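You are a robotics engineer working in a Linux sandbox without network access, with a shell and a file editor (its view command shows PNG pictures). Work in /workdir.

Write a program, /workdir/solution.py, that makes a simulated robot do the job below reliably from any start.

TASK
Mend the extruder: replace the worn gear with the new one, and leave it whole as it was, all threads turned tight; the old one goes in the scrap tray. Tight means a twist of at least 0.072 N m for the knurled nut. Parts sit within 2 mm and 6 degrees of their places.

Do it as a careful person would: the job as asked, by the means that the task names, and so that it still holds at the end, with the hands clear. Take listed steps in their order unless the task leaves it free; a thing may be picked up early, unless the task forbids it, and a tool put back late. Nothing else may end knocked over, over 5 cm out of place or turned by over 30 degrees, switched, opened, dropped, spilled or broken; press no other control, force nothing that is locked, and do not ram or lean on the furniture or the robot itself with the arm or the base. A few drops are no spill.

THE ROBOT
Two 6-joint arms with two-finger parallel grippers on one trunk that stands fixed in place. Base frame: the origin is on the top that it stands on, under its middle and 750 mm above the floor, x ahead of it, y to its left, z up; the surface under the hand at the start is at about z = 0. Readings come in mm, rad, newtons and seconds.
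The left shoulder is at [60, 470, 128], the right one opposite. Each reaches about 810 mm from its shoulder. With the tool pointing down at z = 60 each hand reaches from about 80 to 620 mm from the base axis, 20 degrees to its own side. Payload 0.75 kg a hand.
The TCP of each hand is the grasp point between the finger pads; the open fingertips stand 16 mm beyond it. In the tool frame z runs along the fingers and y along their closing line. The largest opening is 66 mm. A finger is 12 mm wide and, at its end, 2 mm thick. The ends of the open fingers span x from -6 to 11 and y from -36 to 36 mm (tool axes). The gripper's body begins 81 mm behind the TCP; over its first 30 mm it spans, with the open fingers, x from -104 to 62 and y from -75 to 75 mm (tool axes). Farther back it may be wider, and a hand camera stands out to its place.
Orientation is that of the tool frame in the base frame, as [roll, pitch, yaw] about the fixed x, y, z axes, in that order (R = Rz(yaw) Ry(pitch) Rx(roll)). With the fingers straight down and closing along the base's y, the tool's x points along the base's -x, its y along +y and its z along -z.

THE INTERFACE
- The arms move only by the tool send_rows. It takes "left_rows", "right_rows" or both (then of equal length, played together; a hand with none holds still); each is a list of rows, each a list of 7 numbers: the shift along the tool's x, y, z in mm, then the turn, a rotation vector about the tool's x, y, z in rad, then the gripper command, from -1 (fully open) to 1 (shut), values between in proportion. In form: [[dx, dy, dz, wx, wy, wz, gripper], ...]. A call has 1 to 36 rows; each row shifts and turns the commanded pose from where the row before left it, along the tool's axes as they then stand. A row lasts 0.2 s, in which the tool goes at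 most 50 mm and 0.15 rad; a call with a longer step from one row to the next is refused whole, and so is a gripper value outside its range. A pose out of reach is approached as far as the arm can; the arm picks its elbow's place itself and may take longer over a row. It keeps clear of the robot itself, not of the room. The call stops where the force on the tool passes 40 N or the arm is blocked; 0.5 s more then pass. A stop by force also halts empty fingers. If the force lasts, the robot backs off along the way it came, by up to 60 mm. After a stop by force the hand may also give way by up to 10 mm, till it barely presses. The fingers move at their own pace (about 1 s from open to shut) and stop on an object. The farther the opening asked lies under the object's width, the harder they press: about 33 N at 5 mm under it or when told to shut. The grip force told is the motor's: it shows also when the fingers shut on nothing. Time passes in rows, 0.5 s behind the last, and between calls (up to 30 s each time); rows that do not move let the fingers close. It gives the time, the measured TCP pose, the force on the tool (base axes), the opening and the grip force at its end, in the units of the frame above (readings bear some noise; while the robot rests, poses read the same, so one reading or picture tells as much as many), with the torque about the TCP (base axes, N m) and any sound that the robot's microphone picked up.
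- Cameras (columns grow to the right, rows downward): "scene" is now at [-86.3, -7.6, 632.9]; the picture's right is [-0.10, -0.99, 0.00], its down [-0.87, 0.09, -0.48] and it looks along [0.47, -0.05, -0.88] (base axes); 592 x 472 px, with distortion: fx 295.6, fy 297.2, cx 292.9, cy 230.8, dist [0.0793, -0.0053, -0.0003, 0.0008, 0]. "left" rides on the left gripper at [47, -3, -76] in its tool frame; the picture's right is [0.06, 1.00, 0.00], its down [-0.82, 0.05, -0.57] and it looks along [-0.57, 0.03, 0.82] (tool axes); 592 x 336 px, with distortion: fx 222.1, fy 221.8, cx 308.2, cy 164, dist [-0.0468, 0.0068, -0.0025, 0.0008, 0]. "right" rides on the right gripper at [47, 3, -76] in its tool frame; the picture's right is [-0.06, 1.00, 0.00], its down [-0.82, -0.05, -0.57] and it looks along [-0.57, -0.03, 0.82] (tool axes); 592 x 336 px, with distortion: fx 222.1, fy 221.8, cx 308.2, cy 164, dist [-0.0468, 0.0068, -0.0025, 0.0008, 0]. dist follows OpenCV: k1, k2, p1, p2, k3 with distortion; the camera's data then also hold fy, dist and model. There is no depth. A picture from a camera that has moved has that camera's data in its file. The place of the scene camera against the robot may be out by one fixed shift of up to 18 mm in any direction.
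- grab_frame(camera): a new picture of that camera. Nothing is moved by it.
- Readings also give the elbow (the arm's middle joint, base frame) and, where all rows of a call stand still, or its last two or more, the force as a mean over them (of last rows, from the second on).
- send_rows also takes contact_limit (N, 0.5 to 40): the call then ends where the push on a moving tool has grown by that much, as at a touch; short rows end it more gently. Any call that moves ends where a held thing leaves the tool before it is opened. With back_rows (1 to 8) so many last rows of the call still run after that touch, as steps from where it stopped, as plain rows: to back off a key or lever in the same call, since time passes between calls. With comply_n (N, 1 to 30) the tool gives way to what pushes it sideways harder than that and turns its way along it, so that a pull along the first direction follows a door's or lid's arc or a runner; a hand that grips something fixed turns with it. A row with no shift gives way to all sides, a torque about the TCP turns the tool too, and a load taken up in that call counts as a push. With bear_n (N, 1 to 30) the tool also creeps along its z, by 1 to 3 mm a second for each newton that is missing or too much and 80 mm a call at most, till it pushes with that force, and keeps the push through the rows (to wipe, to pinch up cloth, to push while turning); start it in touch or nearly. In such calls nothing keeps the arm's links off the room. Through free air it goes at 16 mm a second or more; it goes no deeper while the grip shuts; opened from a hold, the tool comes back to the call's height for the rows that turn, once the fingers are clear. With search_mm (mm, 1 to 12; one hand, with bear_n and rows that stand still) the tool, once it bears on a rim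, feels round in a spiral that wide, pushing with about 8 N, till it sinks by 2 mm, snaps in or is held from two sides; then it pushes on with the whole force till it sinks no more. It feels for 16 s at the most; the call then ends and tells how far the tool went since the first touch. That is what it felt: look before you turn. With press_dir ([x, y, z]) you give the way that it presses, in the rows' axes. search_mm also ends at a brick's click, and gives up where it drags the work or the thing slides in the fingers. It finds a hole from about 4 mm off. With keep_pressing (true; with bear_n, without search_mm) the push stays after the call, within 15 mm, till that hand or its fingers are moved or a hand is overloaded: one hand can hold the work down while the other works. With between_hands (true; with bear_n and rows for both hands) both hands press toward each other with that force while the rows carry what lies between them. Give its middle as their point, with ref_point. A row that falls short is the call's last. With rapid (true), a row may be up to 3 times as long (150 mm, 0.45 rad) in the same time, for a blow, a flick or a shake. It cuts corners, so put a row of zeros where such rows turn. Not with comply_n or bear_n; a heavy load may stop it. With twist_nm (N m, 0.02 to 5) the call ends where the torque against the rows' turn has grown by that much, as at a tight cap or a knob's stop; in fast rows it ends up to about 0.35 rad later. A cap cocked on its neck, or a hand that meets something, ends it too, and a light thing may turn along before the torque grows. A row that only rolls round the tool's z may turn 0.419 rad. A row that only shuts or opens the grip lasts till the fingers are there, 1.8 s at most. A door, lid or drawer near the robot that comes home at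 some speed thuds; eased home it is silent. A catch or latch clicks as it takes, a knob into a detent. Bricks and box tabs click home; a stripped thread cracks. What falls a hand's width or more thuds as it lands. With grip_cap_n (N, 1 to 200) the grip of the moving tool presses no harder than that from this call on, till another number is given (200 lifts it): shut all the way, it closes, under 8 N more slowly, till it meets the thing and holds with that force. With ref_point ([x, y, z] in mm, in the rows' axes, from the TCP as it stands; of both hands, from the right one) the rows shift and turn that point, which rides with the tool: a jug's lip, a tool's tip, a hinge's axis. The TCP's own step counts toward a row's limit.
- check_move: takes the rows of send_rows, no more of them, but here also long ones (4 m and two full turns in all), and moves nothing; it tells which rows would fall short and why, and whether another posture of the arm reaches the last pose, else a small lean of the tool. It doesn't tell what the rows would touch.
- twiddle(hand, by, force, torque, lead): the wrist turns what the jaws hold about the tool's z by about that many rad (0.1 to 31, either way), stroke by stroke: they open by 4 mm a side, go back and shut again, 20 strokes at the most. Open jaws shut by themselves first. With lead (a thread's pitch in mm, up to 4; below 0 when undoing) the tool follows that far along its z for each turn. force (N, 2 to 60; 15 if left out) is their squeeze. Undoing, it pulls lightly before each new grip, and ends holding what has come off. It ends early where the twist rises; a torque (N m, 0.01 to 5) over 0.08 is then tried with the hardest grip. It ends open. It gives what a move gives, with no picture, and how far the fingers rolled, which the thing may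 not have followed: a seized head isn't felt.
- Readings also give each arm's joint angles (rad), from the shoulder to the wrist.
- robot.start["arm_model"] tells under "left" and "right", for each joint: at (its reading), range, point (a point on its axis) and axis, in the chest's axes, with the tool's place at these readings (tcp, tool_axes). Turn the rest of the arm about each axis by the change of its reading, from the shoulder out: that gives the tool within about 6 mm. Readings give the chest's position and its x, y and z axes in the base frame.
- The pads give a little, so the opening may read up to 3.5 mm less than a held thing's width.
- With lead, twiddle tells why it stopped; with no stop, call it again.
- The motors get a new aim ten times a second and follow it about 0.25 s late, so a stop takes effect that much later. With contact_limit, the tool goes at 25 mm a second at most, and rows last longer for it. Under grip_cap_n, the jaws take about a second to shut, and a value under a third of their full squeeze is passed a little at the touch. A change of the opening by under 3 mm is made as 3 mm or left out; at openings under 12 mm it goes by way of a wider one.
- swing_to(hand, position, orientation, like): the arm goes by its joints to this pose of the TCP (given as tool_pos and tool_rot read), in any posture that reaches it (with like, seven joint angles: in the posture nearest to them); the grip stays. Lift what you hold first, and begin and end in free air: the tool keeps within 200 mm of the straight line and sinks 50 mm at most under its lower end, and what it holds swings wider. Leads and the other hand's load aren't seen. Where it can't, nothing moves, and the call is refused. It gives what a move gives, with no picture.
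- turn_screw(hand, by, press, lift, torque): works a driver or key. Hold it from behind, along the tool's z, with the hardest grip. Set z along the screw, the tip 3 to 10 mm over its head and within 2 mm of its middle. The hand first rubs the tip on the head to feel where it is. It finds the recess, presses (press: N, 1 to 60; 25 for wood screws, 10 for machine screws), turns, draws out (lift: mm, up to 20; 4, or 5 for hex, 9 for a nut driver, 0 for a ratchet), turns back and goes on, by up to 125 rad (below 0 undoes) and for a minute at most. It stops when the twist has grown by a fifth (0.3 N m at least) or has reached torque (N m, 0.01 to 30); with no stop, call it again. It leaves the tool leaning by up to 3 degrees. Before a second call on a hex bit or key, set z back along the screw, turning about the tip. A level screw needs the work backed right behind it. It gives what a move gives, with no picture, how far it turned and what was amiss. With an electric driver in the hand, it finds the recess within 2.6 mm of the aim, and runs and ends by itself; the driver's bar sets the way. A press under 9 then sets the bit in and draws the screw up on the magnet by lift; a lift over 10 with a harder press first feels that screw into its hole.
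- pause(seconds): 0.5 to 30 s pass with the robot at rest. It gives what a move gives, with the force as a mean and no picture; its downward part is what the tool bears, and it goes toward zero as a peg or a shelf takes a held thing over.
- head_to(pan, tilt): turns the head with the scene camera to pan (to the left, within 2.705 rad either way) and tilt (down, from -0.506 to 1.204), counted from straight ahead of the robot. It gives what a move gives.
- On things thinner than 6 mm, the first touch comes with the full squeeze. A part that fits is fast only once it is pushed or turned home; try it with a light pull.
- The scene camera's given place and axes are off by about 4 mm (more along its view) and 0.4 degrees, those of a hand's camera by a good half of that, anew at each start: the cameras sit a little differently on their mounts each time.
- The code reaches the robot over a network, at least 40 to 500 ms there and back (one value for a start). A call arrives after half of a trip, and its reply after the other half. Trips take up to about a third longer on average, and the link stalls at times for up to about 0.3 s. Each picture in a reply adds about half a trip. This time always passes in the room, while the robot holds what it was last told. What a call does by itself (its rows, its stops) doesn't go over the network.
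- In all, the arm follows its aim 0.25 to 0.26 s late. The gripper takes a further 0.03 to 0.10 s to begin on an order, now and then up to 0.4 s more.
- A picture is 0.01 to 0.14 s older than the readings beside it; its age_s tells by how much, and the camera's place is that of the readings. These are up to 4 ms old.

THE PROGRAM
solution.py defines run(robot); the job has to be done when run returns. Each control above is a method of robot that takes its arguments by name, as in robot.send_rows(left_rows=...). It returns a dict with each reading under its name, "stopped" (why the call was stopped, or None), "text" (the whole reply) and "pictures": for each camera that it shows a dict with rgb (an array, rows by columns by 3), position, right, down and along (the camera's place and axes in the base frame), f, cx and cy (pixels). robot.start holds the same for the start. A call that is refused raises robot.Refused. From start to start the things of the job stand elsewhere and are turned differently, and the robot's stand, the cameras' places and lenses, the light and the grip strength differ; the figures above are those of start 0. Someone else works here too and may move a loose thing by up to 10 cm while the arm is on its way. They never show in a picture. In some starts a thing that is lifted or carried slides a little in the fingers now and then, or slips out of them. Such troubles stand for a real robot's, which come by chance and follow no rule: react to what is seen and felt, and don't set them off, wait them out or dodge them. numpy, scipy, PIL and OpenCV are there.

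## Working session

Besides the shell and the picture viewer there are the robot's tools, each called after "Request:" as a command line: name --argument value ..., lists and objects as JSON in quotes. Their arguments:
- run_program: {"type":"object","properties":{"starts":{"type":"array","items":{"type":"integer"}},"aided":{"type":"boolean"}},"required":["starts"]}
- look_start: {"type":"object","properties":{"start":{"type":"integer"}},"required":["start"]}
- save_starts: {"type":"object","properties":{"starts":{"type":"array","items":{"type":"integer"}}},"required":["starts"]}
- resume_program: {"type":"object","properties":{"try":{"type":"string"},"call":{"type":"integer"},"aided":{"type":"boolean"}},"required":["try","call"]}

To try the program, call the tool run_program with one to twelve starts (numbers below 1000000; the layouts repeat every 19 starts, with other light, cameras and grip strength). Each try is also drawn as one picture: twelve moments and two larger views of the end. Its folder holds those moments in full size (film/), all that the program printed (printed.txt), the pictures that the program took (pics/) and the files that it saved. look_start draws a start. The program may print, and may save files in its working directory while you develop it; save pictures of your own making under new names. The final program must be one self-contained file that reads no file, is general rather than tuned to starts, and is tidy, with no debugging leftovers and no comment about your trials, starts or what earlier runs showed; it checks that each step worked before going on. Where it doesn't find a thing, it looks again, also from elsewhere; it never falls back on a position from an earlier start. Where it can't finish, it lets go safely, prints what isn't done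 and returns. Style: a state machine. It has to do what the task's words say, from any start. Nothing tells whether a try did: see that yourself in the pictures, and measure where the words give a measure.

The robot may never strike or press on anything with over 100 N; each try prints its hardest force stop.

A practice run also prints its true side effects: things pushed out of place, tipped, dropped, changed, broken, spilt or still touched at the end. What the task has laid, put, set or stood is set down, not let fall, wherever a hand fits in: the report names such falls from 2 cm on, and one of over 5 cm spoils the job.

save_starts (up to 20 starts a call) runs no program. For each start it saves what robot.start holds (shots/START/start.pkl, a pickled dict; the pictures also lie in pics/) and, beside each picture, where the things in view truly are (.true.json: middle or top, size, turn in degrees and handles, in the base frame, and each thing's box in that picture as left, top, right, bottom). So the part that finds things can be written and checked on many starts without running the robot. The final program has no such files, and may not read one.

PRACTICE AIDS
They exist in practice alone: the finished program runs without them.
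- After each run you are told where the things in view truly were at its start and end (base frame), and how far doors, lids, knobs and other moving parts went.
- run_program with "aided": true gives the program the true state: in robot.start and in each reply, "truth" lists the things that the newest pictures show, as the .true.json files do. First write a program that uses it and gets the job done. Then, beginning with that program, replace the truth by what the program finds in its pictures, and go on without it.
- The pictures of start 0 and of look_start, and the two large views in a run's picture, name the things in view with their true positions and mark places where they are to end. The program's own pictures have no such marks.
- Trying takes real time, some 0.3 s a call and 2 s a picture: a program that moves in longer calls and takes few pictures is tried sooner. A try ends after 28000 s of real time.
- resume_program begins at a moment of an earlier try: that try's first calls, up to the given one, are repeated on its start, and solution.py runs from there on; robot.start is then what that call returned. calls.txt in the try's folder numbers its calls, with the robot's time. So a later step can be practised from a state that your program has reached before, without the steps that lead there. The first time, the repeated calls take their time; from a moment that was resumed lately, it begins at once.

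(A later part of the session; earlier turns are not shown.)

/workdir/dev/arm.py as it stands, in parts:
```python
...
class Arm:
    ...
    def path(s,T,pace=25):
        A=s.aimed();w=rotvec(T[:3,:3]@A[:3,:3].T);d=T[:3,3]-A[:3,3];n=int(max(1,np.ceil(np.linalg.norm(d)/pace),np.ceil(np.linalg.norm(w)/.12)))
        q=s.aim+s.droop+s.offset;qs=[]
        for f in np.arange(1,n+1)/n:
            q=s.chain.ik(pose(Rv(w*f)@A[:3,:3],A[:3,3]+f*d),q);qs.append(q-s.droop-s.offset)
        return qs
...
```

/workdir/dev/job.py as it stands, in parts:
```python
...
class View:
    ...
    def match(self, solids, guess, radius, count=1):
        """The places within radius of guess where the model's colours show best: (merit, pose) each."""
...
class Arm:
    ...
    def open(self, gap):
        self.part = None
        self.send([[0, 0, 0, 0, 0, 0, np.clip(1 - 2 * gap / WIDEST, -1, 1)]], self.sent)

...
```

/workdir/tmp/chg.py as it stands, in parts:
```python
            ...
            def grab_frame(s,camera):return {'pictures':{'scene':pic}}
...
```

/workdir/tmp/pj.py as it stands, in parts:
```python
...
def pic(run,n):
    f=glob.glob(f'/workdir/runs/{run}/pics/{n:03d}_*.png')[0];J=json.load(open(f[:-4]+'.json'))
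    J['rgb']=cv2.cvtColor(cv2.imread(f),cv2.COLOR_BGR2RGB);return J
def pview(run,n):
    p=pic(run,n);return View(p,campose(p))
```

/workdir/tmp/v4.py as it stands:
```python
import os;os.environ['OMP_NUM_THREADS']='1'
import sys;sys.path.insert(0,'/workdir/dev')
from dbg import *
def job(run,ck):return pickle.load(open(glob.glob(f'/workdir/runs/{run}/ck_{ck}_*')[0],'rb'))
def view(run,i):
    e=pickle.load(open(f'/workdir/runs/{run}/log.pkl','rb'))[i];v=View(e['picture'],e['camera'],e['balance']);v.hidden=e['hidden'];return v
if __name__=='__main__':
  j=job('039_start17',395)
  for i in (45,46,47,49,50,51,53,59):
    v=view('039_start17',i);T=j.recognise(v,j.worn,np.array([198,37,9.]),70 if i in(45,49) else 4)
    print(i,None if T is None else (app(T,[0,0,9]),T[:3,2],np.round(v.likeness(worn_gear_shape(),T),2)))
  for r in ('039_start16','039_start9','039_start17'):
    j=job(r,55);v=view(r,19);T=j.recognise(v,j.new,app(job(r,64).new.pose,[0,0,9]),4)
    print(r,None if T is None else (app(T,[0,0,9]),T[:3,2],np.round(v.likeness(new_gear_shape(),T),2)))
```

View /workdir/tmp/a.png

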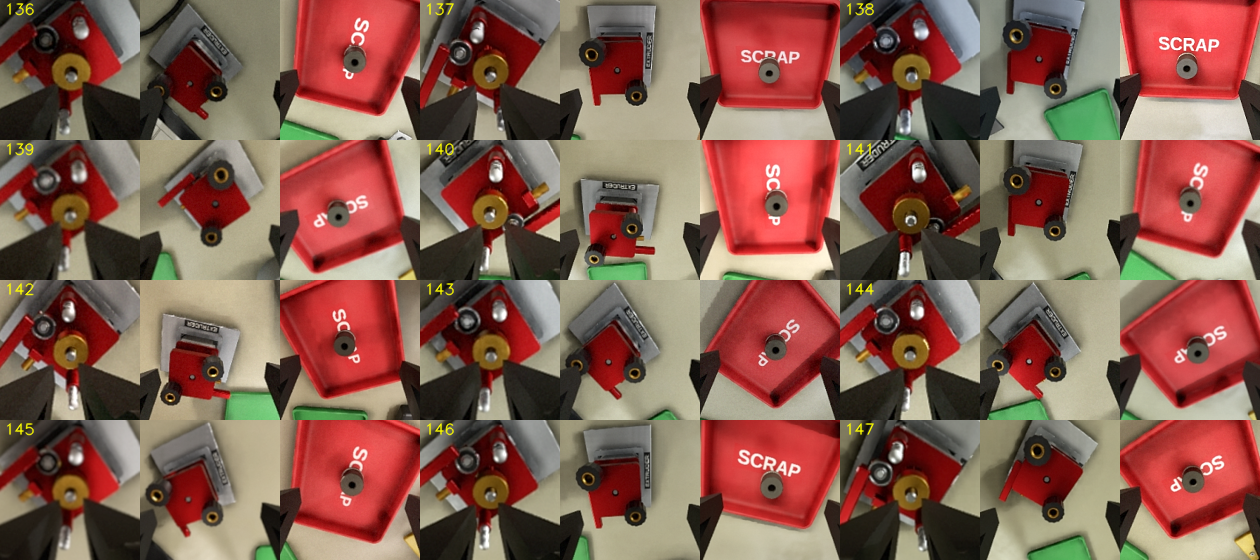

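View /workdir/runs/059_start137/film.png

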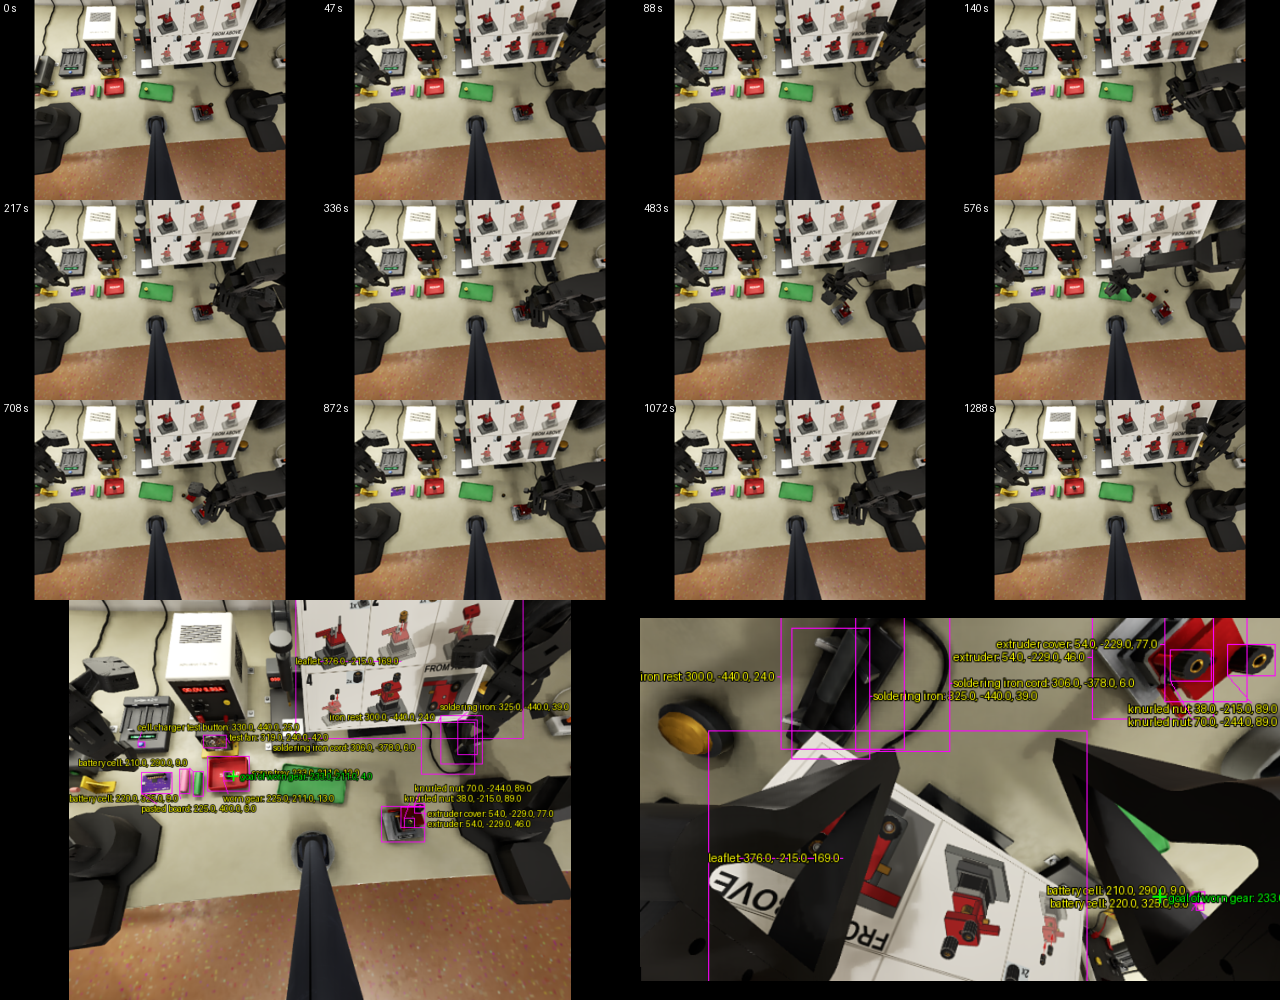

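```bash
cd /workdir; for s in 137 139 141 142 145 147; do echo == $s; cat runs/059_start$s/printed.txt; done; head -5 runs/059_start137/calls.txt; cat tmp/pj.py | head -60; cat tmp/pv.py; ls runs/059_start137/pics | wc -l; sed -n 55,138p src/b_shapes.py
```

```text
== 137
Trouble in take_off_cover: the cover has slipped out
== 139
Trouble in take_off_cover: the cover has slipped out
Trouble in take_off_gear: the worn gear has slipped out
== 141
Trouble in fit_cover: the cover is not where it was
== 142
Trouble in take_off_gear: the worn gear has slipped out
Trouble in fit_cover: the cover has slipped out
== 145
Trouble in fit_cover: the cover has slipped out
Trouble in fit_nut: the knurled nut is not where it was
Trouble in fit_nut: the knurled nut is not upright in the fingers
== 147
Trouble in scrap_gear: the worn gear is not where it was
1 1.2 s send_rows
2 3.6 s send_rows
3 5.4 s send_rows
4 10.2 s send_rows
5 10.3 s grab_frame
from v4 import *
def pic(run,n):
    f=glob.glob(f'/workdir/runs/{run}/pics/{n:03d}_*.png')[0];J=json.load(open(f[:-4]+'.json'))
    J['rgb']=cv2.cvtColor(cv2.imread(f),cv2.COLOR_BGR2RGB);return J
def pview(run,n):
    p=pic(run,n);return View(p,campose(p))
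# contact sheet of a run's own pictures: RUN cols scale names...
import sys,cv2,numpy as np,glob
run=sys.argv[1];n=int(sys.argv[2]);k=float(sys.argv[3]);ims=[]
for a in sys.argv[4:]:
    f=glob.glob(f'/workdir/runs/{run}/pics/{int(a):03d}_*.png')[0];im=cv2.imread(f)[:336]
    im=cv2.resize(im,None,fx=k,fy=k,interpolation=cv2.INTER_AREA if k<1 else cv2.INTER_CUBIC);cv2.putText(im,f.split('/')[-1][:-4],(4,14),0,.5,(0,255,255),1,cv2.LINE_AA);ims.append(im)
while len(ims)%n:ims.append(ims[0]*0)
cv2.imwrite('a.png',np.vstack([np.hstack(ims[i:i+n]) for i in range(0,len(ims),n)]))
204


def square(half, cut):
    return box(-half, half, -half, half, cut)


# The extruder's frame stands on the bench under the shaft, x along the foot's long side.
STUDS = (np.array([15.5, 15.5]), np.array([-15.5, -15.5]))
FOOT_TOP = 10.3
PLATE_TOP = 53.3
STUD_TIP = 91.0
SHAFT_TIP = 81.0
GEAR_SEAT = 54.0
COVER_SEAT = 73.2
NUT_SEAT = 82.2
THREAD_LENGTH = 4.5
THREAD_PITCH = 0.8
TRAY_FLOOR = 4.0


def spot_on(paint, z, x, y, radius, weight=1.0):
    return Solid(paint, z - 0.1, z + 0.05, disc=(x, y, radius), weight=weight)


def nut_shape(x=0.0, y=0.0, z=0.0):
    return [Solid('dark', z, z + 14.3, disc=(x, y, 8.5)), spot_on('ring', z + 14.3, x, y, 4.3)]


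def new_gear_shape(x=0.0, y=0.0, z=0.0):
    return [Solid('brass', z + 0.5, z + 18, disc=(x, y, 9.0), wall='sheen'),
            spot_on('hole', z + 18, x, y, 2.4, 0.3), spot_on('hole', z + 0.55, x, y, 2.4, 0.3)]


def worn_gear_shape(x=0.0, y=0.0, z=0.0):
    return [Solid('grey', z + 6, z + 18, disc=(x, y, 8.9)),
            Solid('bright', z + 2.5, z + 6, disc=(x, y, 9.3), weight=0.5),
            Solid('grey', z, z + 2.5, disc=(x, y, 8.9), weight=0.5),
            spot_on('bore', z + 18, x, y, 3.0), spot_on('bore', z + 0.05, x, y, 3.0)]


def cover_shape(x=0.0, y=0.0, z=0.0):
    plate = Solid('red', z + 0.3, z + 8.8, np.array(square(20.9, 2)) + [x, y])
    return [plate] + [spot_on('hole', z + 8.8, x + u, y + v, 2.7, 0.3) for u, v in ((0, 0), *STUDS)]


def body_shape():
    """The extruder without the parts that come off."""
    solids = [Solid('steel', 0, FOOT_TOP, box(-45, 45, -35, 35), wall='shade', weight=0.5),
              Solid('steel', FOOT_TOP, 18, square(26, 1.5), weight=0),
              Solid('steel', 18, 50.5, square(21, 4), weight=0),
              Solid('red', 50.5, PLATE_TOP, square(20.9, 1.8)),
              Solid('red', 55.8, 61.5, box(-43.2, -5.8, 22, 28.1), weight=0.5),
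              Solid('bright', 56, 61, disc=(-3, 17, 6.45), weight=0.5),
              Solid('any', PLATE_TOP, 62, box(-33, -15, 3, 13), weight=0),
              Solid('any', PLATE_TOP, SHAFT_TIP, disc=(0, 0, 3.2), weight=0)]
    for x, y in STUDS:
        solids += [Solid('red', PLATE_TOP, COVER_SEAT, disc=(x, y, 4.05)),
                   Solid('bright', COVER_SEAT, STUD_TIP - 1, disc=(x, y, 2.5), weight=0.5)]
    return solids


NEW_GEAR_FACE = [spot_on('brass', 18, 0, 0, 9.15)]      # on its shaft, its wall mirrors the plate and does not show
SCRAP_SHAPE = [Solid('red', 0, 20, box(-50, 50, -45, 45, 3))]


def first_hits(solids, eye, rays):
    """For the rays eye + t * ray: the face met first (2k: top of solid k, 2k + 1: its wall, -1: none), and t."""
    face, depth = np.full(len(rays), -1), np.full(len(rays), np.inf)
    for k, solid in enumerate(solids):
        slope = rays @ solid.planes[:, :3].T
        slope[np.abs(slope) < 1e-9] = 1e-9
        t = -(solid.planes[:, :3] @ eye + solid.planes[:, 3]) / slope
        entries = np.where(slope < 0, t, 0)
        enter, leave = entries.max(1), np.where(slope > 0, t, np.inf).min(1)
        hit = (enter < leave) & (enter < depth)
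        face[hit], depth[hit] = 2 * k + (entries[hit, -2] < enter[hit]), enter[hit]
    return face, depth


def distance_to(solids, points):
    """About how far the nearest of the points stays from the solids."""
    return min((points @ solid.planes[:, :3].T + solid.planes[:, 3]).max(1).min() for solid in solids)
```

```bash
cd /workdir/tmp; python3 - <<'EOF'
from pj import *
import re
for s in (137,139,142,145):
    run=f'059_start{s}'
    N=sorted((int(re.match(r'\d+',os.path.basename(f))[0]),f) for f in glob.glob(f'/workdir/runs/{run}/pics/*.png'))
    print(run, ' '.join(f"{n}{f.split('_')[-1][0]}" for n,f in N if f.endswith('scene.png')), len(N))
    C=[l.split() for l in open(f'/workdir/runs/{run}/calls.txt')]
    k=0;out=[]
    for c in C:
        if c[3]=='grab_frame':k+=1
        if c[3]=='swing_to':out.append((c[0],c[1],k))
    print('  swing_to (call,time,pics so far)',out)
EOF
```

```text
059_start137 0s 6s 7s 38s 71s 82s 204s 315s 357s 375s 102
  swing_to (call,time,pics so far) [('310', '448.5', 44), ('311', '449.2', 44)]
059_start139 0s 7s 8s 42s 77s 89s 210s 335s 382s 426s 545s 111
  swing_to (call,time,pics so far) [('319', '614.2', 44), ('320', '615.4', 44), ('472', '883.3', 57), ('474', '887.8', 57)]
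059_start142 0s 6s 7s 38s 71s 82s 220s 486s 528s 604s 833s 125
  swing_to (call,time,pics so far) [('542', '749.5', 60), ('544', '753.7', 60), ('771', '1049.3', 76), ('772', '1050.1', 76)]
059_start145 0s 6s 7s 38s 71s 82s 213s 336s 379s 619s 887s 928s 945s 116
  swing_to (call,time,pics so far) [('563', '745.9', 60), ('564', '746.6', 60), ('824', '1102.9', 84), ('825', '1103.7', 84), ('866', '1162.6', 89), ('867', '1163.4', 89)]
```

```bash
cd /workdir/tmp; python3 - <<'EOF'
from pj import *
import re
for s in (137,139,142,145):
    run=f'059_start{s}'
    N=sorted((int(re.match(r'\d+',os.path.basename(f))[0]),f) for f in glob.glob(f'/workdir/runs/{run}/pics/*.png'))
    print(run,[f"{n}{f.split('_')[-1][0]}" for n,f in N][34:66])
EOF
sed -n 285,320p ../runs/059_start137/calls.txt | tr '\n' ';'; echo; sed -n 290,322p ../runs/059_start139/calls.txt | tr '\n' ';'; echo;  sed -n 745,773p ../runs/059_start142/calls.txt | tr '\n' ';'; echo; sed -n 540,565p ../runs/059_start145/calls.txt | tr '\n' ';'
```

```text
059_start137 ['189r', '204s', '208r', '221r', '231r', '241r', '252r', '263r', '273r', '289r', '302r', '315s', '319r', '353r', '357s', '360r', '363r', '366r', '370r', '373r', '375s', '380l', '402r', '431r', '447l', '450l', '463l', '466l', '483r', '486r', '499r', '503r']
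059_start139 ['197r', '210s', '214r', '229r', '241r', '255r', '267r', '279r', '293r', '307r', '322r', '335s', '339r', '369r', '373r', '377r', '380r', '382s', '386r', '410r', '423r', '426s', '431l', '458r', '486r', '504r', '529r', '534r', '537r', '540r', '543r', '545s']
059_start142 ['206r', '220s', '224r', '239r', '254r', '268r', '282r', '293r', '304r', '316r', '330r', '342r', '355r', '370r', '384r', '395r', '405r', '416r', '429r', '443r', '458r', '472r', '486s', '490r', '512r', '526r', '528s', '533l', '559r', '595r', '599r', '602r']
059_start145 ['200r', '213s', '217r', '229r', '242r', '252r', '264r', '276r', '286r', '303r', '322r', '336s', '340r', '362r', '377r', '379s', '384l', '405r', '436r', '454l', '468l', '471l', '489r', '492r', '504r', '507r', '521r', '559r', '583r', '615r', '619s', '622r']
285 417.6 s send_rows;286 418.8 s send_rows;287 420.3 s send_rows;288 421.1 s send_rows;289 426.1 s send_rows;290 426.9 s send_rows;291 427.7 s send_rows;292 428.5 s send_rows;293 429.3 s send_rows;294 430.1 s send_rows;295 431.1 s send_rows;296 432.0 s send_rows;297 433.0 s send_rows;298 434.0 s send_rows;299 435.0 s send_rows;300 436.0 s send_rows;301 438.0 s send_rows;302 439.6 s pause;303 440.4 s send_rows;304 441.6 s send_rows;305 442.9 s send_rows;306 444.1 s send_rows;307 444.9 s send_rows;308 445.7 s send_rows;309 447.7 s send_rows;310 448.5 s swing_to;311 449.2 s swing_to;312 451.6 s send_rows;313 452.7 s pause;314 452.8 s grab_frame;315 454.5 s send_rows;316 455.3 s send_rows;317 457.7 s send_rows;318 457.7 s grab_frame;319 460.0 s send_rows;320 461.1 s pause;
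290 566.4 s grab_frame;291 568.2 s send_rows;292 572.4 s send_rows;293 573.9 s pause;294 574.4 s grab_frame;295 577.1 s send_rows;296 578.7 s send_rows;297 581.0 s send_rows;298 582.7 s send_rows;299 584.4 s send_rows;300 586.5 s send_rows;301 587.7 s send_rows;302 588.9 s send_rows;303 590.1 s send_rows;304 591.3 s send_rows;305 592.7 s send_rows;306 594.0 s send_rows;307 595.4 s send_rows;308 596.8 s send_rows;309 598.2 s send_rows;310 599.5 s send_rows;311 600.9 s send_rows;312 601.9 s send_rows;313 603.8 s pause;314 605.1 s send_rows;315 606.3 s send_rows;316 607.4 s send_rows;317 608.8 s send_rows;318 613.0 s send_rows;319 614.2 s swing_to;320 615.4 s swing_to;321 618.2 s send_rows;322 619.6 s pause;
745 1013.2 s send_rows;746 1017.8 s send_rows;747 1019.4 s send_rows;748 1020.6 s send_rows;749 1022.6 s send_rows;750 1023.8 s send_rows;751 1024.7 s send_rows;752 1025.4 s send_rows;753 1026.2 s send_rows;754 1027.0 s send_rows;755 1027.8 s send_rows;756 1028.6 s send_rows;757 1030.3 s send_rows;758 1031.3 s send_rows;759 1032.2 s send_rows;760 1033.2 s send_rows;761 1034.2 s send_rows;762 1037.8 s send_rows;763 1039.4 s pause;764 1040.2 s send_rows;765 1041.8 s send_rows;766 1043.1 s send_rows;767 1044.3 s send_rows;768 1045.1 s send_rows;769 1045.9 s send_rows;770 1048.5 s send_rows;771 1049.3 s swing_to;772 1050.1 s swing_to;773 1052.9 s send_rows;
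540 719.3 s send_rows;541 720.5 s send_rows;542 722.5 s send_rows;543 723.6 s send_rows;544 724.8 s send_rows;545 725.5 s send_rows;546 726.3 s send_rows;547 727.1 s send_rows;548 727.8 s send_rows;549 729.5 s send_rows;550 730.6 s send_rows;551 731.5 s send_rows;552 732.5 s send_rows;553 733.3 s send_rows;554 735.4 s send_rows;555 736.9 s pause;556 737.7 s send_rows;557 738.8 s send_rows;558 740.0 s send_rows;559 741.2 s send_rows;560 741.9 s send_rows;561 742.7 s send_rows;562 745.1 s send_rows;563 745.9 s swing_to;564 746.6 s swing_to;565 748.4 s send_rows;
```

```bash
cd /workdir/tmp; ls ../runs/059_start137/pics | grep png | sort -n | tr '\n' ' '; python3 pv.py 059_start137 3 0.72 273 289 302 319 353 360 363 366 370
```

```text
000_left.png 000_right.png 000_scene.png 006_scene.png 007_scene.png 010_right.png 014_right.png 017_right.png 021_right.png 024_right.png 028_right.png 031_right.png 035_right.png 038_scene.png 041_left.png 045_left.png 048_left.png 052_left.png 055_left.png 059_left.png 062_left.png 066_left.png 071_scene.png 074_right.png 079_left.png 082_scene.png 087_right.png 100_right.png 113_right.png 126_right.png 137_right.png 148_right.png 159_right.png 175_right.png 189_right.png 204_scene.png 208_right.png 221_right.png 231_right.png 241_right.png 252_right.png 263_right.png 273_right.png 289_right.png 302_right.png 315_scene.png 319_right.png 353_right.png 357_scene.png 360_right.png 363_right.png 366_right.png 370_right.png 373_right.png 375_scene.png 380_left.png 402_right.png 431_right.png 447_left.png 450_left.png 463_left.png 466_left.png 483_right.png 486_right.png 499_right.png 503_right.png 540_right.png 564_right.png 582_right.png 586_right.png 623_right.png 638_right.png 641_right.png 645_right.png 657_right.png 668_right.png 690_right.png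 702_right.png 714_right.png 726_right.png 737_right.png 748_right.png 762_right.png 775_right.png 793_right.png 809_right.png 813_right.png 822_right.png 833_right.png 848_right.png 871_right.png 881_right.png 891_right.png 900_right.png 910_right.png 920_right.png 931_right.png 942_right.png 961_right.png 964_right.png 968_left.png 972_left.png 
```

View /workdir/tmp/a.png

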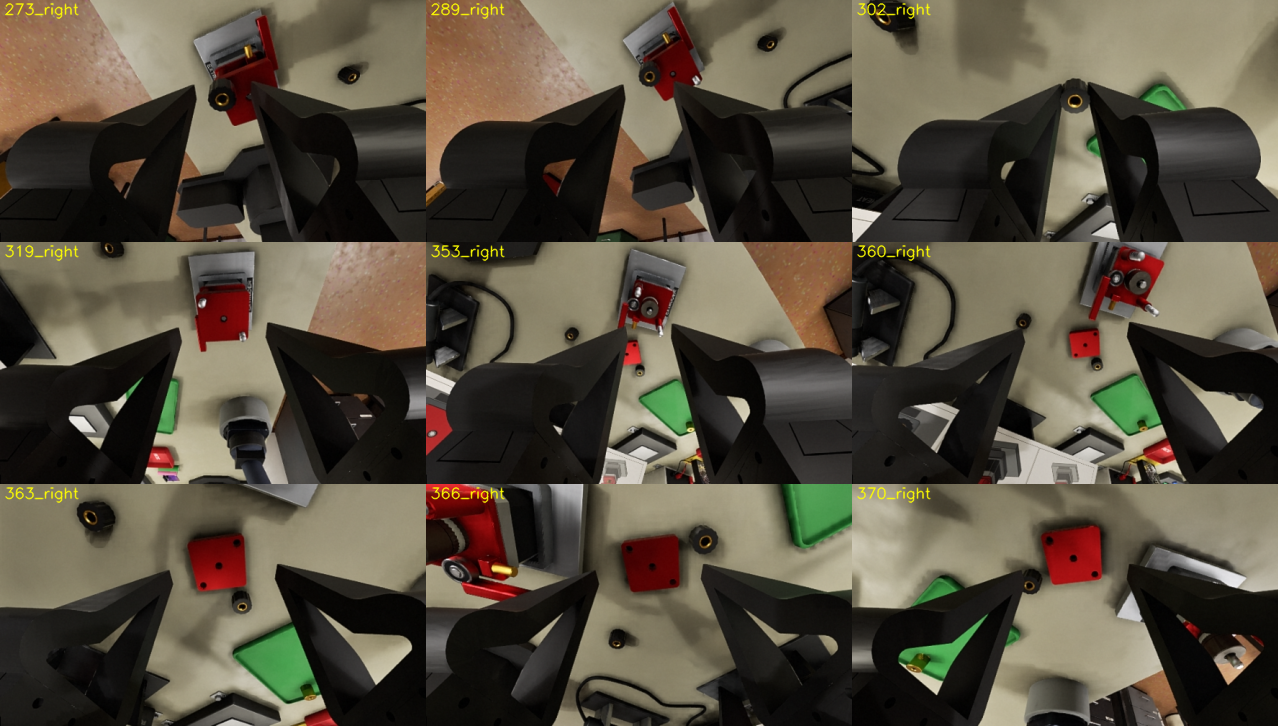

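```bash
cd /workdir/tmp; python3 - <<'EOF'
from pj import *
run='059_start137'
def crop(n,c,size):
    p=pic(run,n);im=cv2.cvtColor(p['rgb'],cv2.COLOR_RGB2BGR)
    x,y=int(c[0]-size/2),max(int(c[1]-size/2),0)
    im=cv2.resize(im[y:y+size,x:x+size],(315,315),interpolation=cv2.INTER_CUBIC)
    im=(255*(im/255.)**0.6).astype(np.uint8);cv2.putText(im,str(n),(4,16),0,.55,(0,255,255),1,cv2.LINE_AA);return im
def red(n):
    v=pview(run,n);m=np.uint8(v.like['red']>.5);m[200:]=0;m[:,:180]=0;m[:,430:]=0
    k,lab,st,cen=cv2.connectedComponentsWithStats(m);i=1+st[1:,4].argmax();return cen[i],int(max(st[i,2:4])*1.2)
ims=[crop(n,*red(n)) for n in (14,21,319,638,363,370,641,961)]
cv2.imwrite('a.png',np.vstack([np.hstack(ims[:4]),np.hstack(ims[4:])]))
EOF
```

```text
(no output)
```

View /workdir/tmp/a.png

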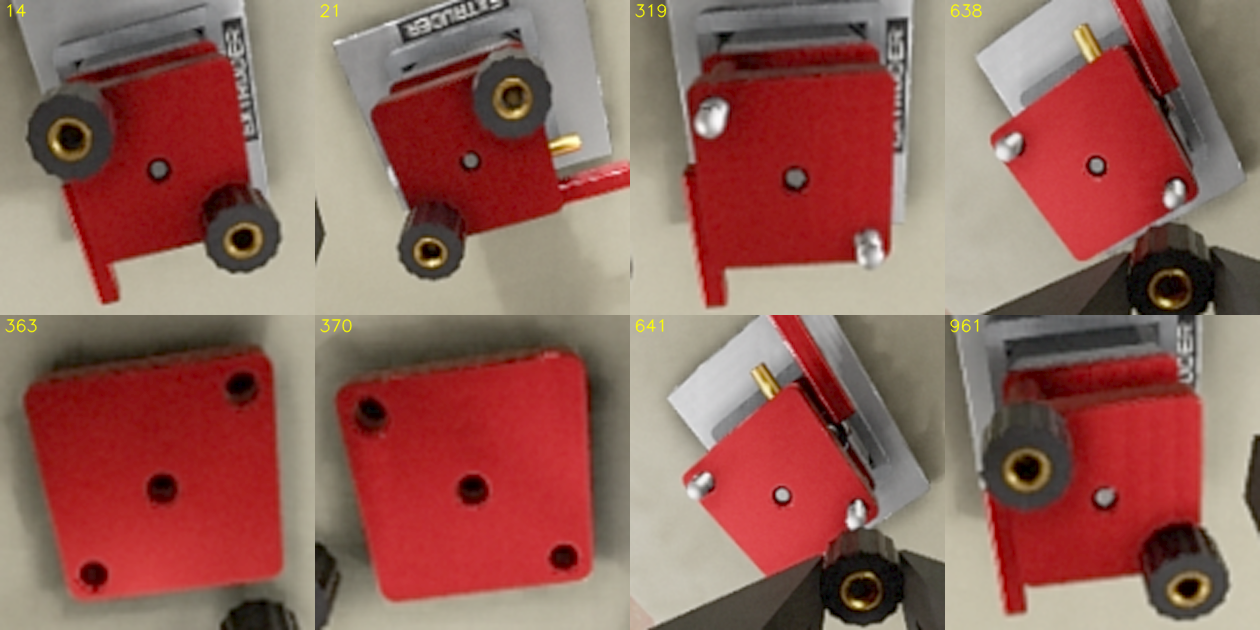

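```bash
cd /workdir
for r in 046 047 052 059; do cat runs/${r}_start*/printed.txt; done | sort | uniq -c | sort -rn
cat > tmp/probe_grip.py <<'EOF'
import numpy as np
def run(robot):
    r = robot.pause(seconds=0.5)
    g = robot.grab_frame(camera='right')
    print('tool', r['right_tool_pos'], r['right_tool_rot'], 'gap', r['right_finger_gap'], 'grip', r['right_finger_force'], 'force', r['right_contact_force'])
    for t in g.get('truth', []):
        if 'cover' in str(t) or 'gear' in str(t): print(t)
EOF
cp tmp/probe_grip.py solution.py
```

```text
      4 Trouble in take_off_gear: the worn gear has slipped out
      4 Trouble in scrap_gear: the worn gear is not where it was
      3 Trouble in recover: the right arm was stopped: stopped in row 1 (right hand): the force on the tool passed its limit at 49 N (the readings are from after the stop); the commanded pose is now the measured one
      2 Trouble in take_off_cover: the cover has slipped out
      2 Trouble in screw_down: the right hand does not get to its place
      2 Trouble in scrap_gear: there is no free place for the worn gear
      2 Trouble in recover: the right arm was stopped: stopped in row 1 (right hand): the force on the tool passed its limit at 48 N (the readings are from after the stop); the commanded pose is now the measured one
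      2 Trouble in fit_nut: the knurled nut is not where it was
      2 Trouble in fit_nut: the knurled nut is not upright in the fingers
      2 Trouble in fit_cover: the cover has slipped out
      1 Trouble in take_off_cover: the cover finds no ground
      1 Trouble in search: the new gear is nowhere to be seen
      1 Trouble in recover: the right arm was stopped: stopped in row 1 (right hand): the force on the tool passed its limit at 64 N (the readings are from after the stop); the commanded pose is now the measured one
      1 Trouble in recover: the right arm was stopped: stopped in row 1 (right hand): the force on the tool passed its limit at 54 N (the readings are from after the stop); the commanded pose is now the measured one
      1 Trouble in recover: the right arm was stopped: stopped in row 1 (right hand): the force on the tool passed its limit at 50 N (the readings are from after the stop); the commanded pose is now the measured one
      1 Trouble in fit_nut: the knurled nut does not go on
      1 Trouble in fit_gear: the new gear is not upright in the fingers
      1 Trouble in fit_cover: the cover is not where it was
      1 Not done: the nuts are not both tight; the last check is not passed
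```

Request:
resume_program --try "059_start137" --call 300 --aided true

```text
start 137: the program ran to its end; ended at 437 s after 2 calls; force stops 0; side effects: ex cover is still touched; picture: runs/060_start137/film.png
truly, at the start (base frame, mm): extruder middle [48.0, -234.0, 46.0], turned -87.0 degrees; extruder cover middle [48.0, -234.0, 77.0], turned -87.0 degrees; new gear middle [201.0, 40.0, 13.0], turned -103.0 degrees; knurled nut middle [32.0, -219.0, 89.0], turned -87.0 degrees; knurled nut middle [65.0, -248.0, 89.0], turned -87.0 degrees; scrap top [233.0, 211.0, 4.0], turned -88.0 degrees; soldering iron middle [325.0, -440.0, 39.0], turned -90.0 degrees; leaflet middle [376.0, -215.0, 169.0], turned -90.0 degrees; cell charger test button middle [330.0, 440.0, 25.0], slid to -0.0 (shut 0.0, open 3.0); cell charger middle [400.0, 440.0, 17.0], turned -90.0 degrees; iron rest middle [300.0, -440.0, 24.0], turned -90.0 degrees; bench power supply volts dial middle [399.0, 272.0, 75.0], turned to 0.0 degrees (shut 0.0, open 180.0); soldering iron cord middle [306.0, -378.0, 6.0]; reflow hot plate start button middle [252.0, 575.0, 28.0], slid to -0.0 (shut 0.0, open 3.0); bench power supply power switch middle [403.0, 290.0, 28.0], turned to -7.0 degrees (shut -7.0, open 7.0); rough bracket middle [220.0, 520.0, 21.0], turned -90.0 degrees
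truly, at the end (base frame, mm): extruder middle [46.0, -232.0, 46.0], turned -154.0 degrees; extruder cover middle [45.0, -233.0, 122.0], turned -156.0 degrees; new gear middle [201.0, 40.0, 13.0], turned -103.0 degrees; knurled nut middle [153.0, -157.0, 7.0], turned 114.0 degrees; knurled nut middle [167.0, -283.0, 7.0], turned 68.0 degrees; worn gear middle [46.0, -232.0, 63.0], turned -154.0 degrees; scrap top [233.0, 211.0, 4.0], turned -88.0 degrees; battery cell middle [220.0, 325.0, 9.0], turned 0.0 degrees; battery cell middle [210.0, 290.0, 9.0], turned 0.0 degrees; pasted board middle [225.0, 400.0, 6.0], turned -86.0 degrees; test fan middle [319.0, 240.0, 42.0], turned to 0.0 degrees (shut 0.0, open 360.0); scrap tray middle [233.0, 211.0, 10.0], turned -88.0 degrees; cell charger test button middle [330.0, 440.0, 25.0], slid to -0.0 (shut 0.0, open 3.0); bench power supply volts dial middle [399.0, 272.0, 75.0], turned to 0.0 degrees (shut 0.0, open 180.0); rough bracket middle [220.0, 520.0, 21.0], turned -90.0 degrees; bench power supply power switch middle [403.0, 290.0, 28.0], turned to -7.0 degrees (shut -7.0, open 7.0)
truly, parts that move: cell charger test button slides from 0 (shut) to 3 (open) mm: -0 at the start, -0 to -0 on the way, -0 at the end; bench power supply volts dial turns from 0 (shut) to 180 (open) degrees: 0 at the start, 0 to 0 on the way, 0 at the end; reflow hot plate start button slides from 0 (shut) to 3 (open) mm: -0 at the start, -0 to -0 on the way, -0 at the end; bench power supply power switch turns from -7 (shut) to 7 (open) degrees: -7 at the start, -7 to -7 on the way, -7 at the end; test fan turns from 0 (shut) to 360 (open) degrees: 0 at the start, 0 to 0 on the way, 0 at the end; bench power supply output button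 slides from 0 (shut) to 3 (open) mm: -0 at the start, -0 to -0 on the way, -0 at the end; insert press knob slides from 0 (shut) to 75 (open) mm: -0 at the start, -0 to -0 on the way, -0 at the end
tool [47.4, -225.5, 136.2] [3.117, 0.047, -2.74] gap 41.6 grip 31.2 force [0.5, -0.3, -1.7]
{'name': 'extruder cover', 'centre': [45.0, -233.0, 122.0], 'size': [42.0, 42.0, 9.0], 'yaw': -156.0, 'tilt': 1, 'foot_top_z': [117.0, 127.0]}
{'name': 'new gear', 'centre': [201.0, 40.0, 13.0], 'size': [18.0, 18.0, 18.0], 'yaw': -103.0, 'tilt': 0, 'foot_top_z': [4.0, 22.0]}
{'name': 'worn gear', 'centre': [46.0, -232.0, 63.0], 'size': [18.0, 18.0, 18.0], 'yaw': -154.0, 'tilt': 0, 'foot_top_z': [54.0, 72.0]}
```

```bash
cd /workdir; cp tmp/solution_059.py solution.py; cmp solution.py dev/job.py && echo restored; ls runs/060_start137/pics | tail -5; cp "$(ls -t runs/060_start137/pics/*right.png | head -1)" tmp/a.png
```

```text
restored
344_right.json
344_right.png
```

View /workdir/tmp/a.png

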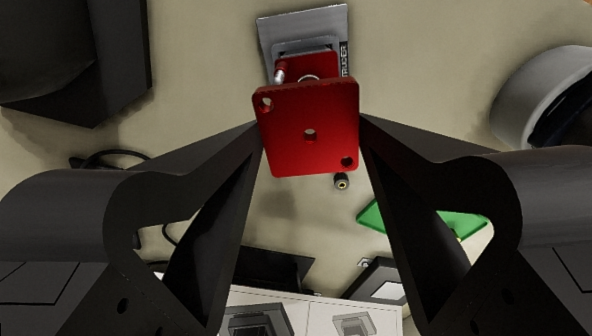

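Request:
run_program --starts '[148,149,150,151,152,153,154,155,156,157,158,159]'

```text
start 148: the program ran to its end; ended at 1803 s after 1291 calls; force stops 0; side effects: none; picture: runs/061_start148/film.png
truly, at the start (base frame, mm): extruder middle [235.0, -186.0, 46.0], turned -93.0 degrees; extruder cover middle [235.0, -186.0, 77.0], turned -93.0 degrees; new gear middle [223.0, 41.0, 13.0], turned -91.0 degrees; knurled nut middle [221.0, -170.0, 89.0], turned -93.0 degrees; knurled nut middle [250.0, -203.0, 89.0], turned -93.0 degrees; worn gear middle [235.0, -186.0, 63.0], turned -93.0 degrees; scrap top [195.0, 192.0, 4.0], turned -88.0 degrees; soldering iron middle [325.0, -440.0, 39.0], turned -90.0 degrees; cell charger test button middle [330.0, 440.0, 25.0], slid to -0.0 (shut 0.0, open 3.0); cell charger middle [400.0, 440.0, 17.0], turned -90.0 degrees; leaflet middle [376.0, -215.0, 169.0], turned -90.0 degrees; iron rest middle [300.0, -440.0, 24.0], turned -90.0 degrees; soldering iron cord middle [306.0, -378.0, 6.0]; bench power supply volts dial middle [399.0, 272.0, 75.0], turned to 0.0 degrees (shut 0.0, open 180.0); reflow hot plate start button middle [252.0, 575.0, 28.0], slid to -0.0 (shut 0.0, open 3.0); bench power supply power switch middle [403.0, 290.0, 28.0], turned to -7.0 degrees (shut -7.0, open 7.0)
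truly, at the end (base frame, mm): extruder middle [239.0, -197.0, 46.0], turned -97.0 degrees; extruder cover middle [239.0, -197.0, 77.0], turned -97.0 degrees; knurled nut middle [225.0, -179.0, 89.0], turned -131.0 degrees; knurled nut middle [252.0, -214.0, 89.0], turned 164.0 degrees; worn gear middle [194.0, 191.0, 13.0], turned 124.0 degrees; scrap top [195.0, 192.0, 4.0], turned -88.0 degrees; battery cell middle [220.0, 325.0, 9.0], turned 0.0 degrees; battery cell middle [210.0, 290.0, 9.0], turned 0.0 degrees; soldering iron middle [325.0, -440.0, 39.0], turned -90.0 degrees; pasted board middle [225.0, 400.0, 6.0], turned -86.0 degrees; leaflet middle [376.0, -215.0, 169.0], turned -90.0 degrees; soldering iron cord middle [306.0, -378.0, 6.0]; test fan middle [319.0, 240.0, 42.0], turned to 0.0 degrees (shut 0.0, open 360.0); iron rest middle [300.0, -440.0, 24.0], turned -90.0 degrees; scrap tray middle [195.0, 192.0, 10.0], turned -88.0 degrees; cell charger test button middle [330.0, 440.0, 25.0], slid to -0.0 (shut 0.0, open 3.0)
truly, parts that move: cell charger test button slides from 0 (shut) to 3 (open) mm: -0 at the start, -0 to -0 on the way, -0 at the end; bench power supply volts dial turns from 0 (shut) to 180 (open) degrees: 0 at the start, 0 to 0 on the way, 0 at the end; reflow hot plate start button slides from 0 (shut) to 3 (open) mm: -0 at the start, -0 to -0 on the way, -0 at the end; bench power supply power switch turns from -7 (shut) to 7 (open) degrees: -7 at the start, -7 to -7 on the way, -7 at the end; test fan turns from 0 (shut) to 360 (open) degrees: 0 at the start, 0 to 0 on the way, 0 at the end; bench power supply output button slides from 0 (shut) to 3 (open) mm: -0 at the start, -0 to -0 on the way, -0 at the end; insert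 press knob slides from 0 (shut) to 75 (open) mm: -0 at the start, -0 to -0 on the way, -0 at the end; heat insert press power switch turns from -7 (shut) to 7 (open) degrees: -7 at the start, -7 to -7 on the way, -7 at the end
Trouble in fit_gear: the new gear does not go on

start 149: the program ran to its end; ended at 1324 s after 953 calls; force stops 0; side effects: none; picture: runs/061_start149/film.png
truly, at the start (base frame, mm): extruder middle [190.0, -201.0, 46.0], turned -139.0 degrees; extruder cover middle [190.0, -201.0, 77.0], turned -139.0 degrees; new gear middle [227.0, 46.0, 13.0], turned -86.0 degrees; knurled nut middle [191.0, -179.0, 89.0], turned -139.0 degrees; knurled nut middle [188.0, -222.0, 89.0], turned -139.0 degrees; scrap top [207.0, 175.0, 4.0], turned -79.0 degrees; cell charger test button middle [330.0, 440.0, 25.0], slid to -0.0 (shut 0.0, open 3.0); cell charger middle [400.0, 440.0, 17.0], turned -90.0 degrees; leaflet middle [376.0, -215.0, 169.0], turned -90.0 degrees; bench power supply volts dial middle [399.0, 272.0, 75.0], turned to 0.0 degrees (shut 0.0, open 180.0); reflow hot plate start button middle [252.0, 575.0, 28.0], slid to -0.0 (shut 0.0, open 3.0); bench power supply power switch middle [403.0, 290.0, 28.0], turned to -7.0 degrees (shut -7.0, open 7.0); rough bracket middle [220.0, 520.0, 21.0], turned -90.0 degrees; pasted board middle [225.0, 400.0, 6.0], turned -86.0 degrees; test fan middle [319.0, 240.0, 42.0], turned to 0.0 degrees (shut 0.0, open 360.0); bench power supply output button middle [405.0, 198.0, 85.0], slid to -0.0 (shut 0.0, open 3.0)
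truly, at the end (base frame, mm): extruder middle [186.0, -206.0, 46.0], turned -147.0 degrees; extruder cover middle [186.0, -207.0, 77.0], turned -148.0 degrees; knurled nut middle [191.0, -185.0, 89.0], turned -74.0 degrees; knurled nut middle [182.0, -227.0, 89.0], turned -144.0 degrees; worn gear middle [209.0, 176.0, 13.0], turned -147.0 degrees; scrap top [207.0, 175.0, 4.0], turned -79.0 degrees; battery cell middle [220.0, 325.0, 9.0], turned 0.0 degrees; battery cell middle [210.0, 290.0, 9.0], turned 0.0 degrees; soldering iron middle [325.0, -440.0, 39.0], turned -90.0 degrees; pasted board middle [225.0, 400.0, 6.0], turned -86.0 degrees; leaflet middle [376.0, -215.0, 169.0], turned -90.0 degrees; test fan middle [319.0, 240.0, 42.0], turned to 0.0 degrees (shut 0.0, open 360.0); soldering iron cord middle [306.0, -378.0, 6.0]; iron rest middle [300.0, -440.0, 24.0], turned -90.0 degrees; cell charger test button middle [330.0, 440.0, 25.0], slid to -0.0 (shut 0.0, open 3.0); bench power supply volts dial middle [399.0, 272.0, 75.0], turned to 0.0 degrees (shut 0.0, open 180.0)
truly, parts that move: cell charger test button slides from 0 (shut) to 3 (open) mm: -0 at the start, -0 to -0 on the way, -0 at the end; bench power supply volts dial turns from 0 (shut) to 180 (open) degrees: 0 at the start, 0 to 0 on the way, 0 at the end; reflow hot plate start button slides from 0 (shut) to 3 (open) mm: -0 at the start, -0 to -0 on the way, -0 at the end; bench power supply power switch turns from -7 (shut) to 7 (open) degrees: -7 at the start, -7 to -7 on the way, -7 at the end; test fan turns from 0 (shut) to 360 (open) degrees: 0 at the start, 0 to 0 on the way, 0 at the end; bench power supply output button slides from 0 (shut) to 3 (open) mm: -0 at the start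, -0 to -0 on the way, -0 at the end; insert press knob slides from 0 (shut) to 75 (open) mm: -0 at the start, -0 to -0 on the way, -0 at the end
Trouble in fit_cover: the cover has slipped out

start 150: the program ran to its end; ended at 1352 s after 994 calls; force stops 0; side effects: none; picture: runs/061_start150/film.png
truly, at the start (base frame, mm): extruder middle [129.0, -244.0, 46.0], turned -142.0 degrees; extruder cover middle [129.0, -244.0, 77.0], turned -142.0 degrees; new gear middle [210.0, -11.0, 13.0], turned -88.0 degrees; knurled nut middle [132.0, -222.0, 89.0], turned -142.0 degrees; knurled nut middle [126.0, -266.0, 89.0], turned -142.0 degrees; scrap top [226.0, 137.0, 4.0], turned -107.0 degrees; leaflet middle [376.0, -265.0, 169.0], turned -90.0 degrees; soldering iron middle [325.0, -490.0, 39.0], turned -90.0 degrees; cell charger test button middle [330.0, 390.0, 25.0], slid to -0.0 (shut 0.0, open 3.0); cell charger middle [400.0, 390.0, 17.0], turned -90.0 degrees; soldering iron cord middle [306.0, -428.0, 6.0]; iron rest middle [300.0, -490.0, 24.0], turned -90.0 degrees; reflow hot plate start button middle [252.0, 525.0, 28.0], slid to -0.0 (shut 0.0, open 3.0); rough bracket middle [220.0, 470.0, 21.0], turned -90.0 degrees; bench power supply volts dial middle [399.0, 222.0, 75.0], turned to 0.0 degrees (shut 0.0, open 180.0); tip cleaner middle [440.0, -600.0, 20.0], turned -90.0 degrees
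truly, at the end (base frame, mm): extruder middle [129.0, -248.0, 46.0], turned -145.0 degrees; extruder cover middle [129.0, -248.0, 77.0], turned -145.0 degrees; knurled nut middle [133.0, -226.0, 89.0], turned 25.0 degrees; knurled nut middle [125.0, -269.0, 89.0], turned 140.0 degrees; worn gear middle [225.0, 135.0, 13.0], turned -147.0 degrees; scrap top [226.0, 137.0, 4.0], turned -107.0 degrees; leaflet middle [376.0, -265.0, 169.0], turned -90.0 degrees; battery cell middle [220.0, 275.0, 9.0], turned 0.0 degrees; pasted board middle [225.0, 350.0, 6.0], turned -86.0 degrees; battery cell middle [210.0, 240.0, 9.0], turned 0.0 degrees; soldering iron middle [325.0, -490.0, 39.0], turned -90.0 degrees; soldering iron cord middle [306.0, -428.0, 6.0]; rough bracket middle [220.0, 470.0, 21.0], turned -90.0 degrees; test fan middle [319.0, 190.0, 42.0], turned to 0.0 degrees (shut 0.0, open 360.0); iron rest middle [300.0, -490.0, 24.0], turned -90.0 degrees; reflow hot plate start button middle [252.0, 525.0, 28.0], slid to -0.0 (shut 0.0, open 3.0)
truly, parts that move: cell charger test button slides from 0 (shut) to 3 (open) mm: -0 at the start, -0 to -0 on the way, -0 at the end; reflow hot plate start button slides from 0 (shut) to 3 (open) mm: -0 at the start, -0 to -0 on the way, -0 at the end; bench power supply volts dial turns from 0 (shut) to 180 (open) degrees: 0 at the start, 0 to 0 on the way, 0 at the end; bench power supply power switch turns from -7 (shut) to 7 (open) degrees: -7 at the start, -7 to -7 on the way, -7 at the end; test fan turns from 0 (shut) to 360 (open) degrees: 0 at the start, 0 to 0 on the way, 0 at the end; bench power supply output button slides from 0 (shut) to 3 (open) mm: -0 at the start, -0 to -0 on the way, -0 at the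 end; insert press knob slides from 0 (shut) to 75 (open) mm: -0 at the start, -0 to -0 on the way, -0 at the end; heat insert press power switch turns from -7 (shut) to 7 (open) degrees: -7 at the start, -7 to -7 on the way, -7 at the end

start 151: the program ran to its end; ended at 1758 s after 1262 calls; force stops 0; side effects: none; picture: runs/061_start151/film.png
truly, at the start (base frame, mm): extruder middle [130.0, -176.0, 46.0], turned -102.0 degrees; extruder cover middle [130.0, -176.0, 77.0], turned -102.0 degrees; new gear middle [203.0, 55.0, 13.0], turned -94.0 degrees; knurled nut middle [118.0, -158.0, 89.0], turned -102.0 degrees; knurled nut middle [142.0, -195.0, 89.0], turned -102.0 degrees; scrap top [198.0, 183.0, 4.0], turned -72.0 degrees; leaflet middle [376.0, -215.0, 169.0], turned -90.0 degrees; soldering iron middle [325.0, -440.0, 39.0], turned -90.0 degrees; cell charger test button middle [330.0, 440.0, 25.0], slid to -0.0 (shut 0.0, open 3.0); cell charger middle [400.0, 440.0, 17.0], turned -90.0 degrees; soldering iron cord middle [306.0, -378.0, 6.0]; iron rest middle [300.0, -440.0, 24.0], turned -90.0 degrees; bench power supply volts dial middle [399.0, 272.0, 75.0], turned to 0.0 degrees (shut 0.0, open 180.0); reflow hot plate start button middle [252.0, 575.0, 28.0], slid to -0.0 (shut 0.0, open 3.0); bench power supply power switch middle [403.0, 290.0, 28.0], turned to -7.0 degrees (shut -7.0, open 7.0); rough bracket middle [220.0, 520.0, 21.0], turned -90.0 degrees
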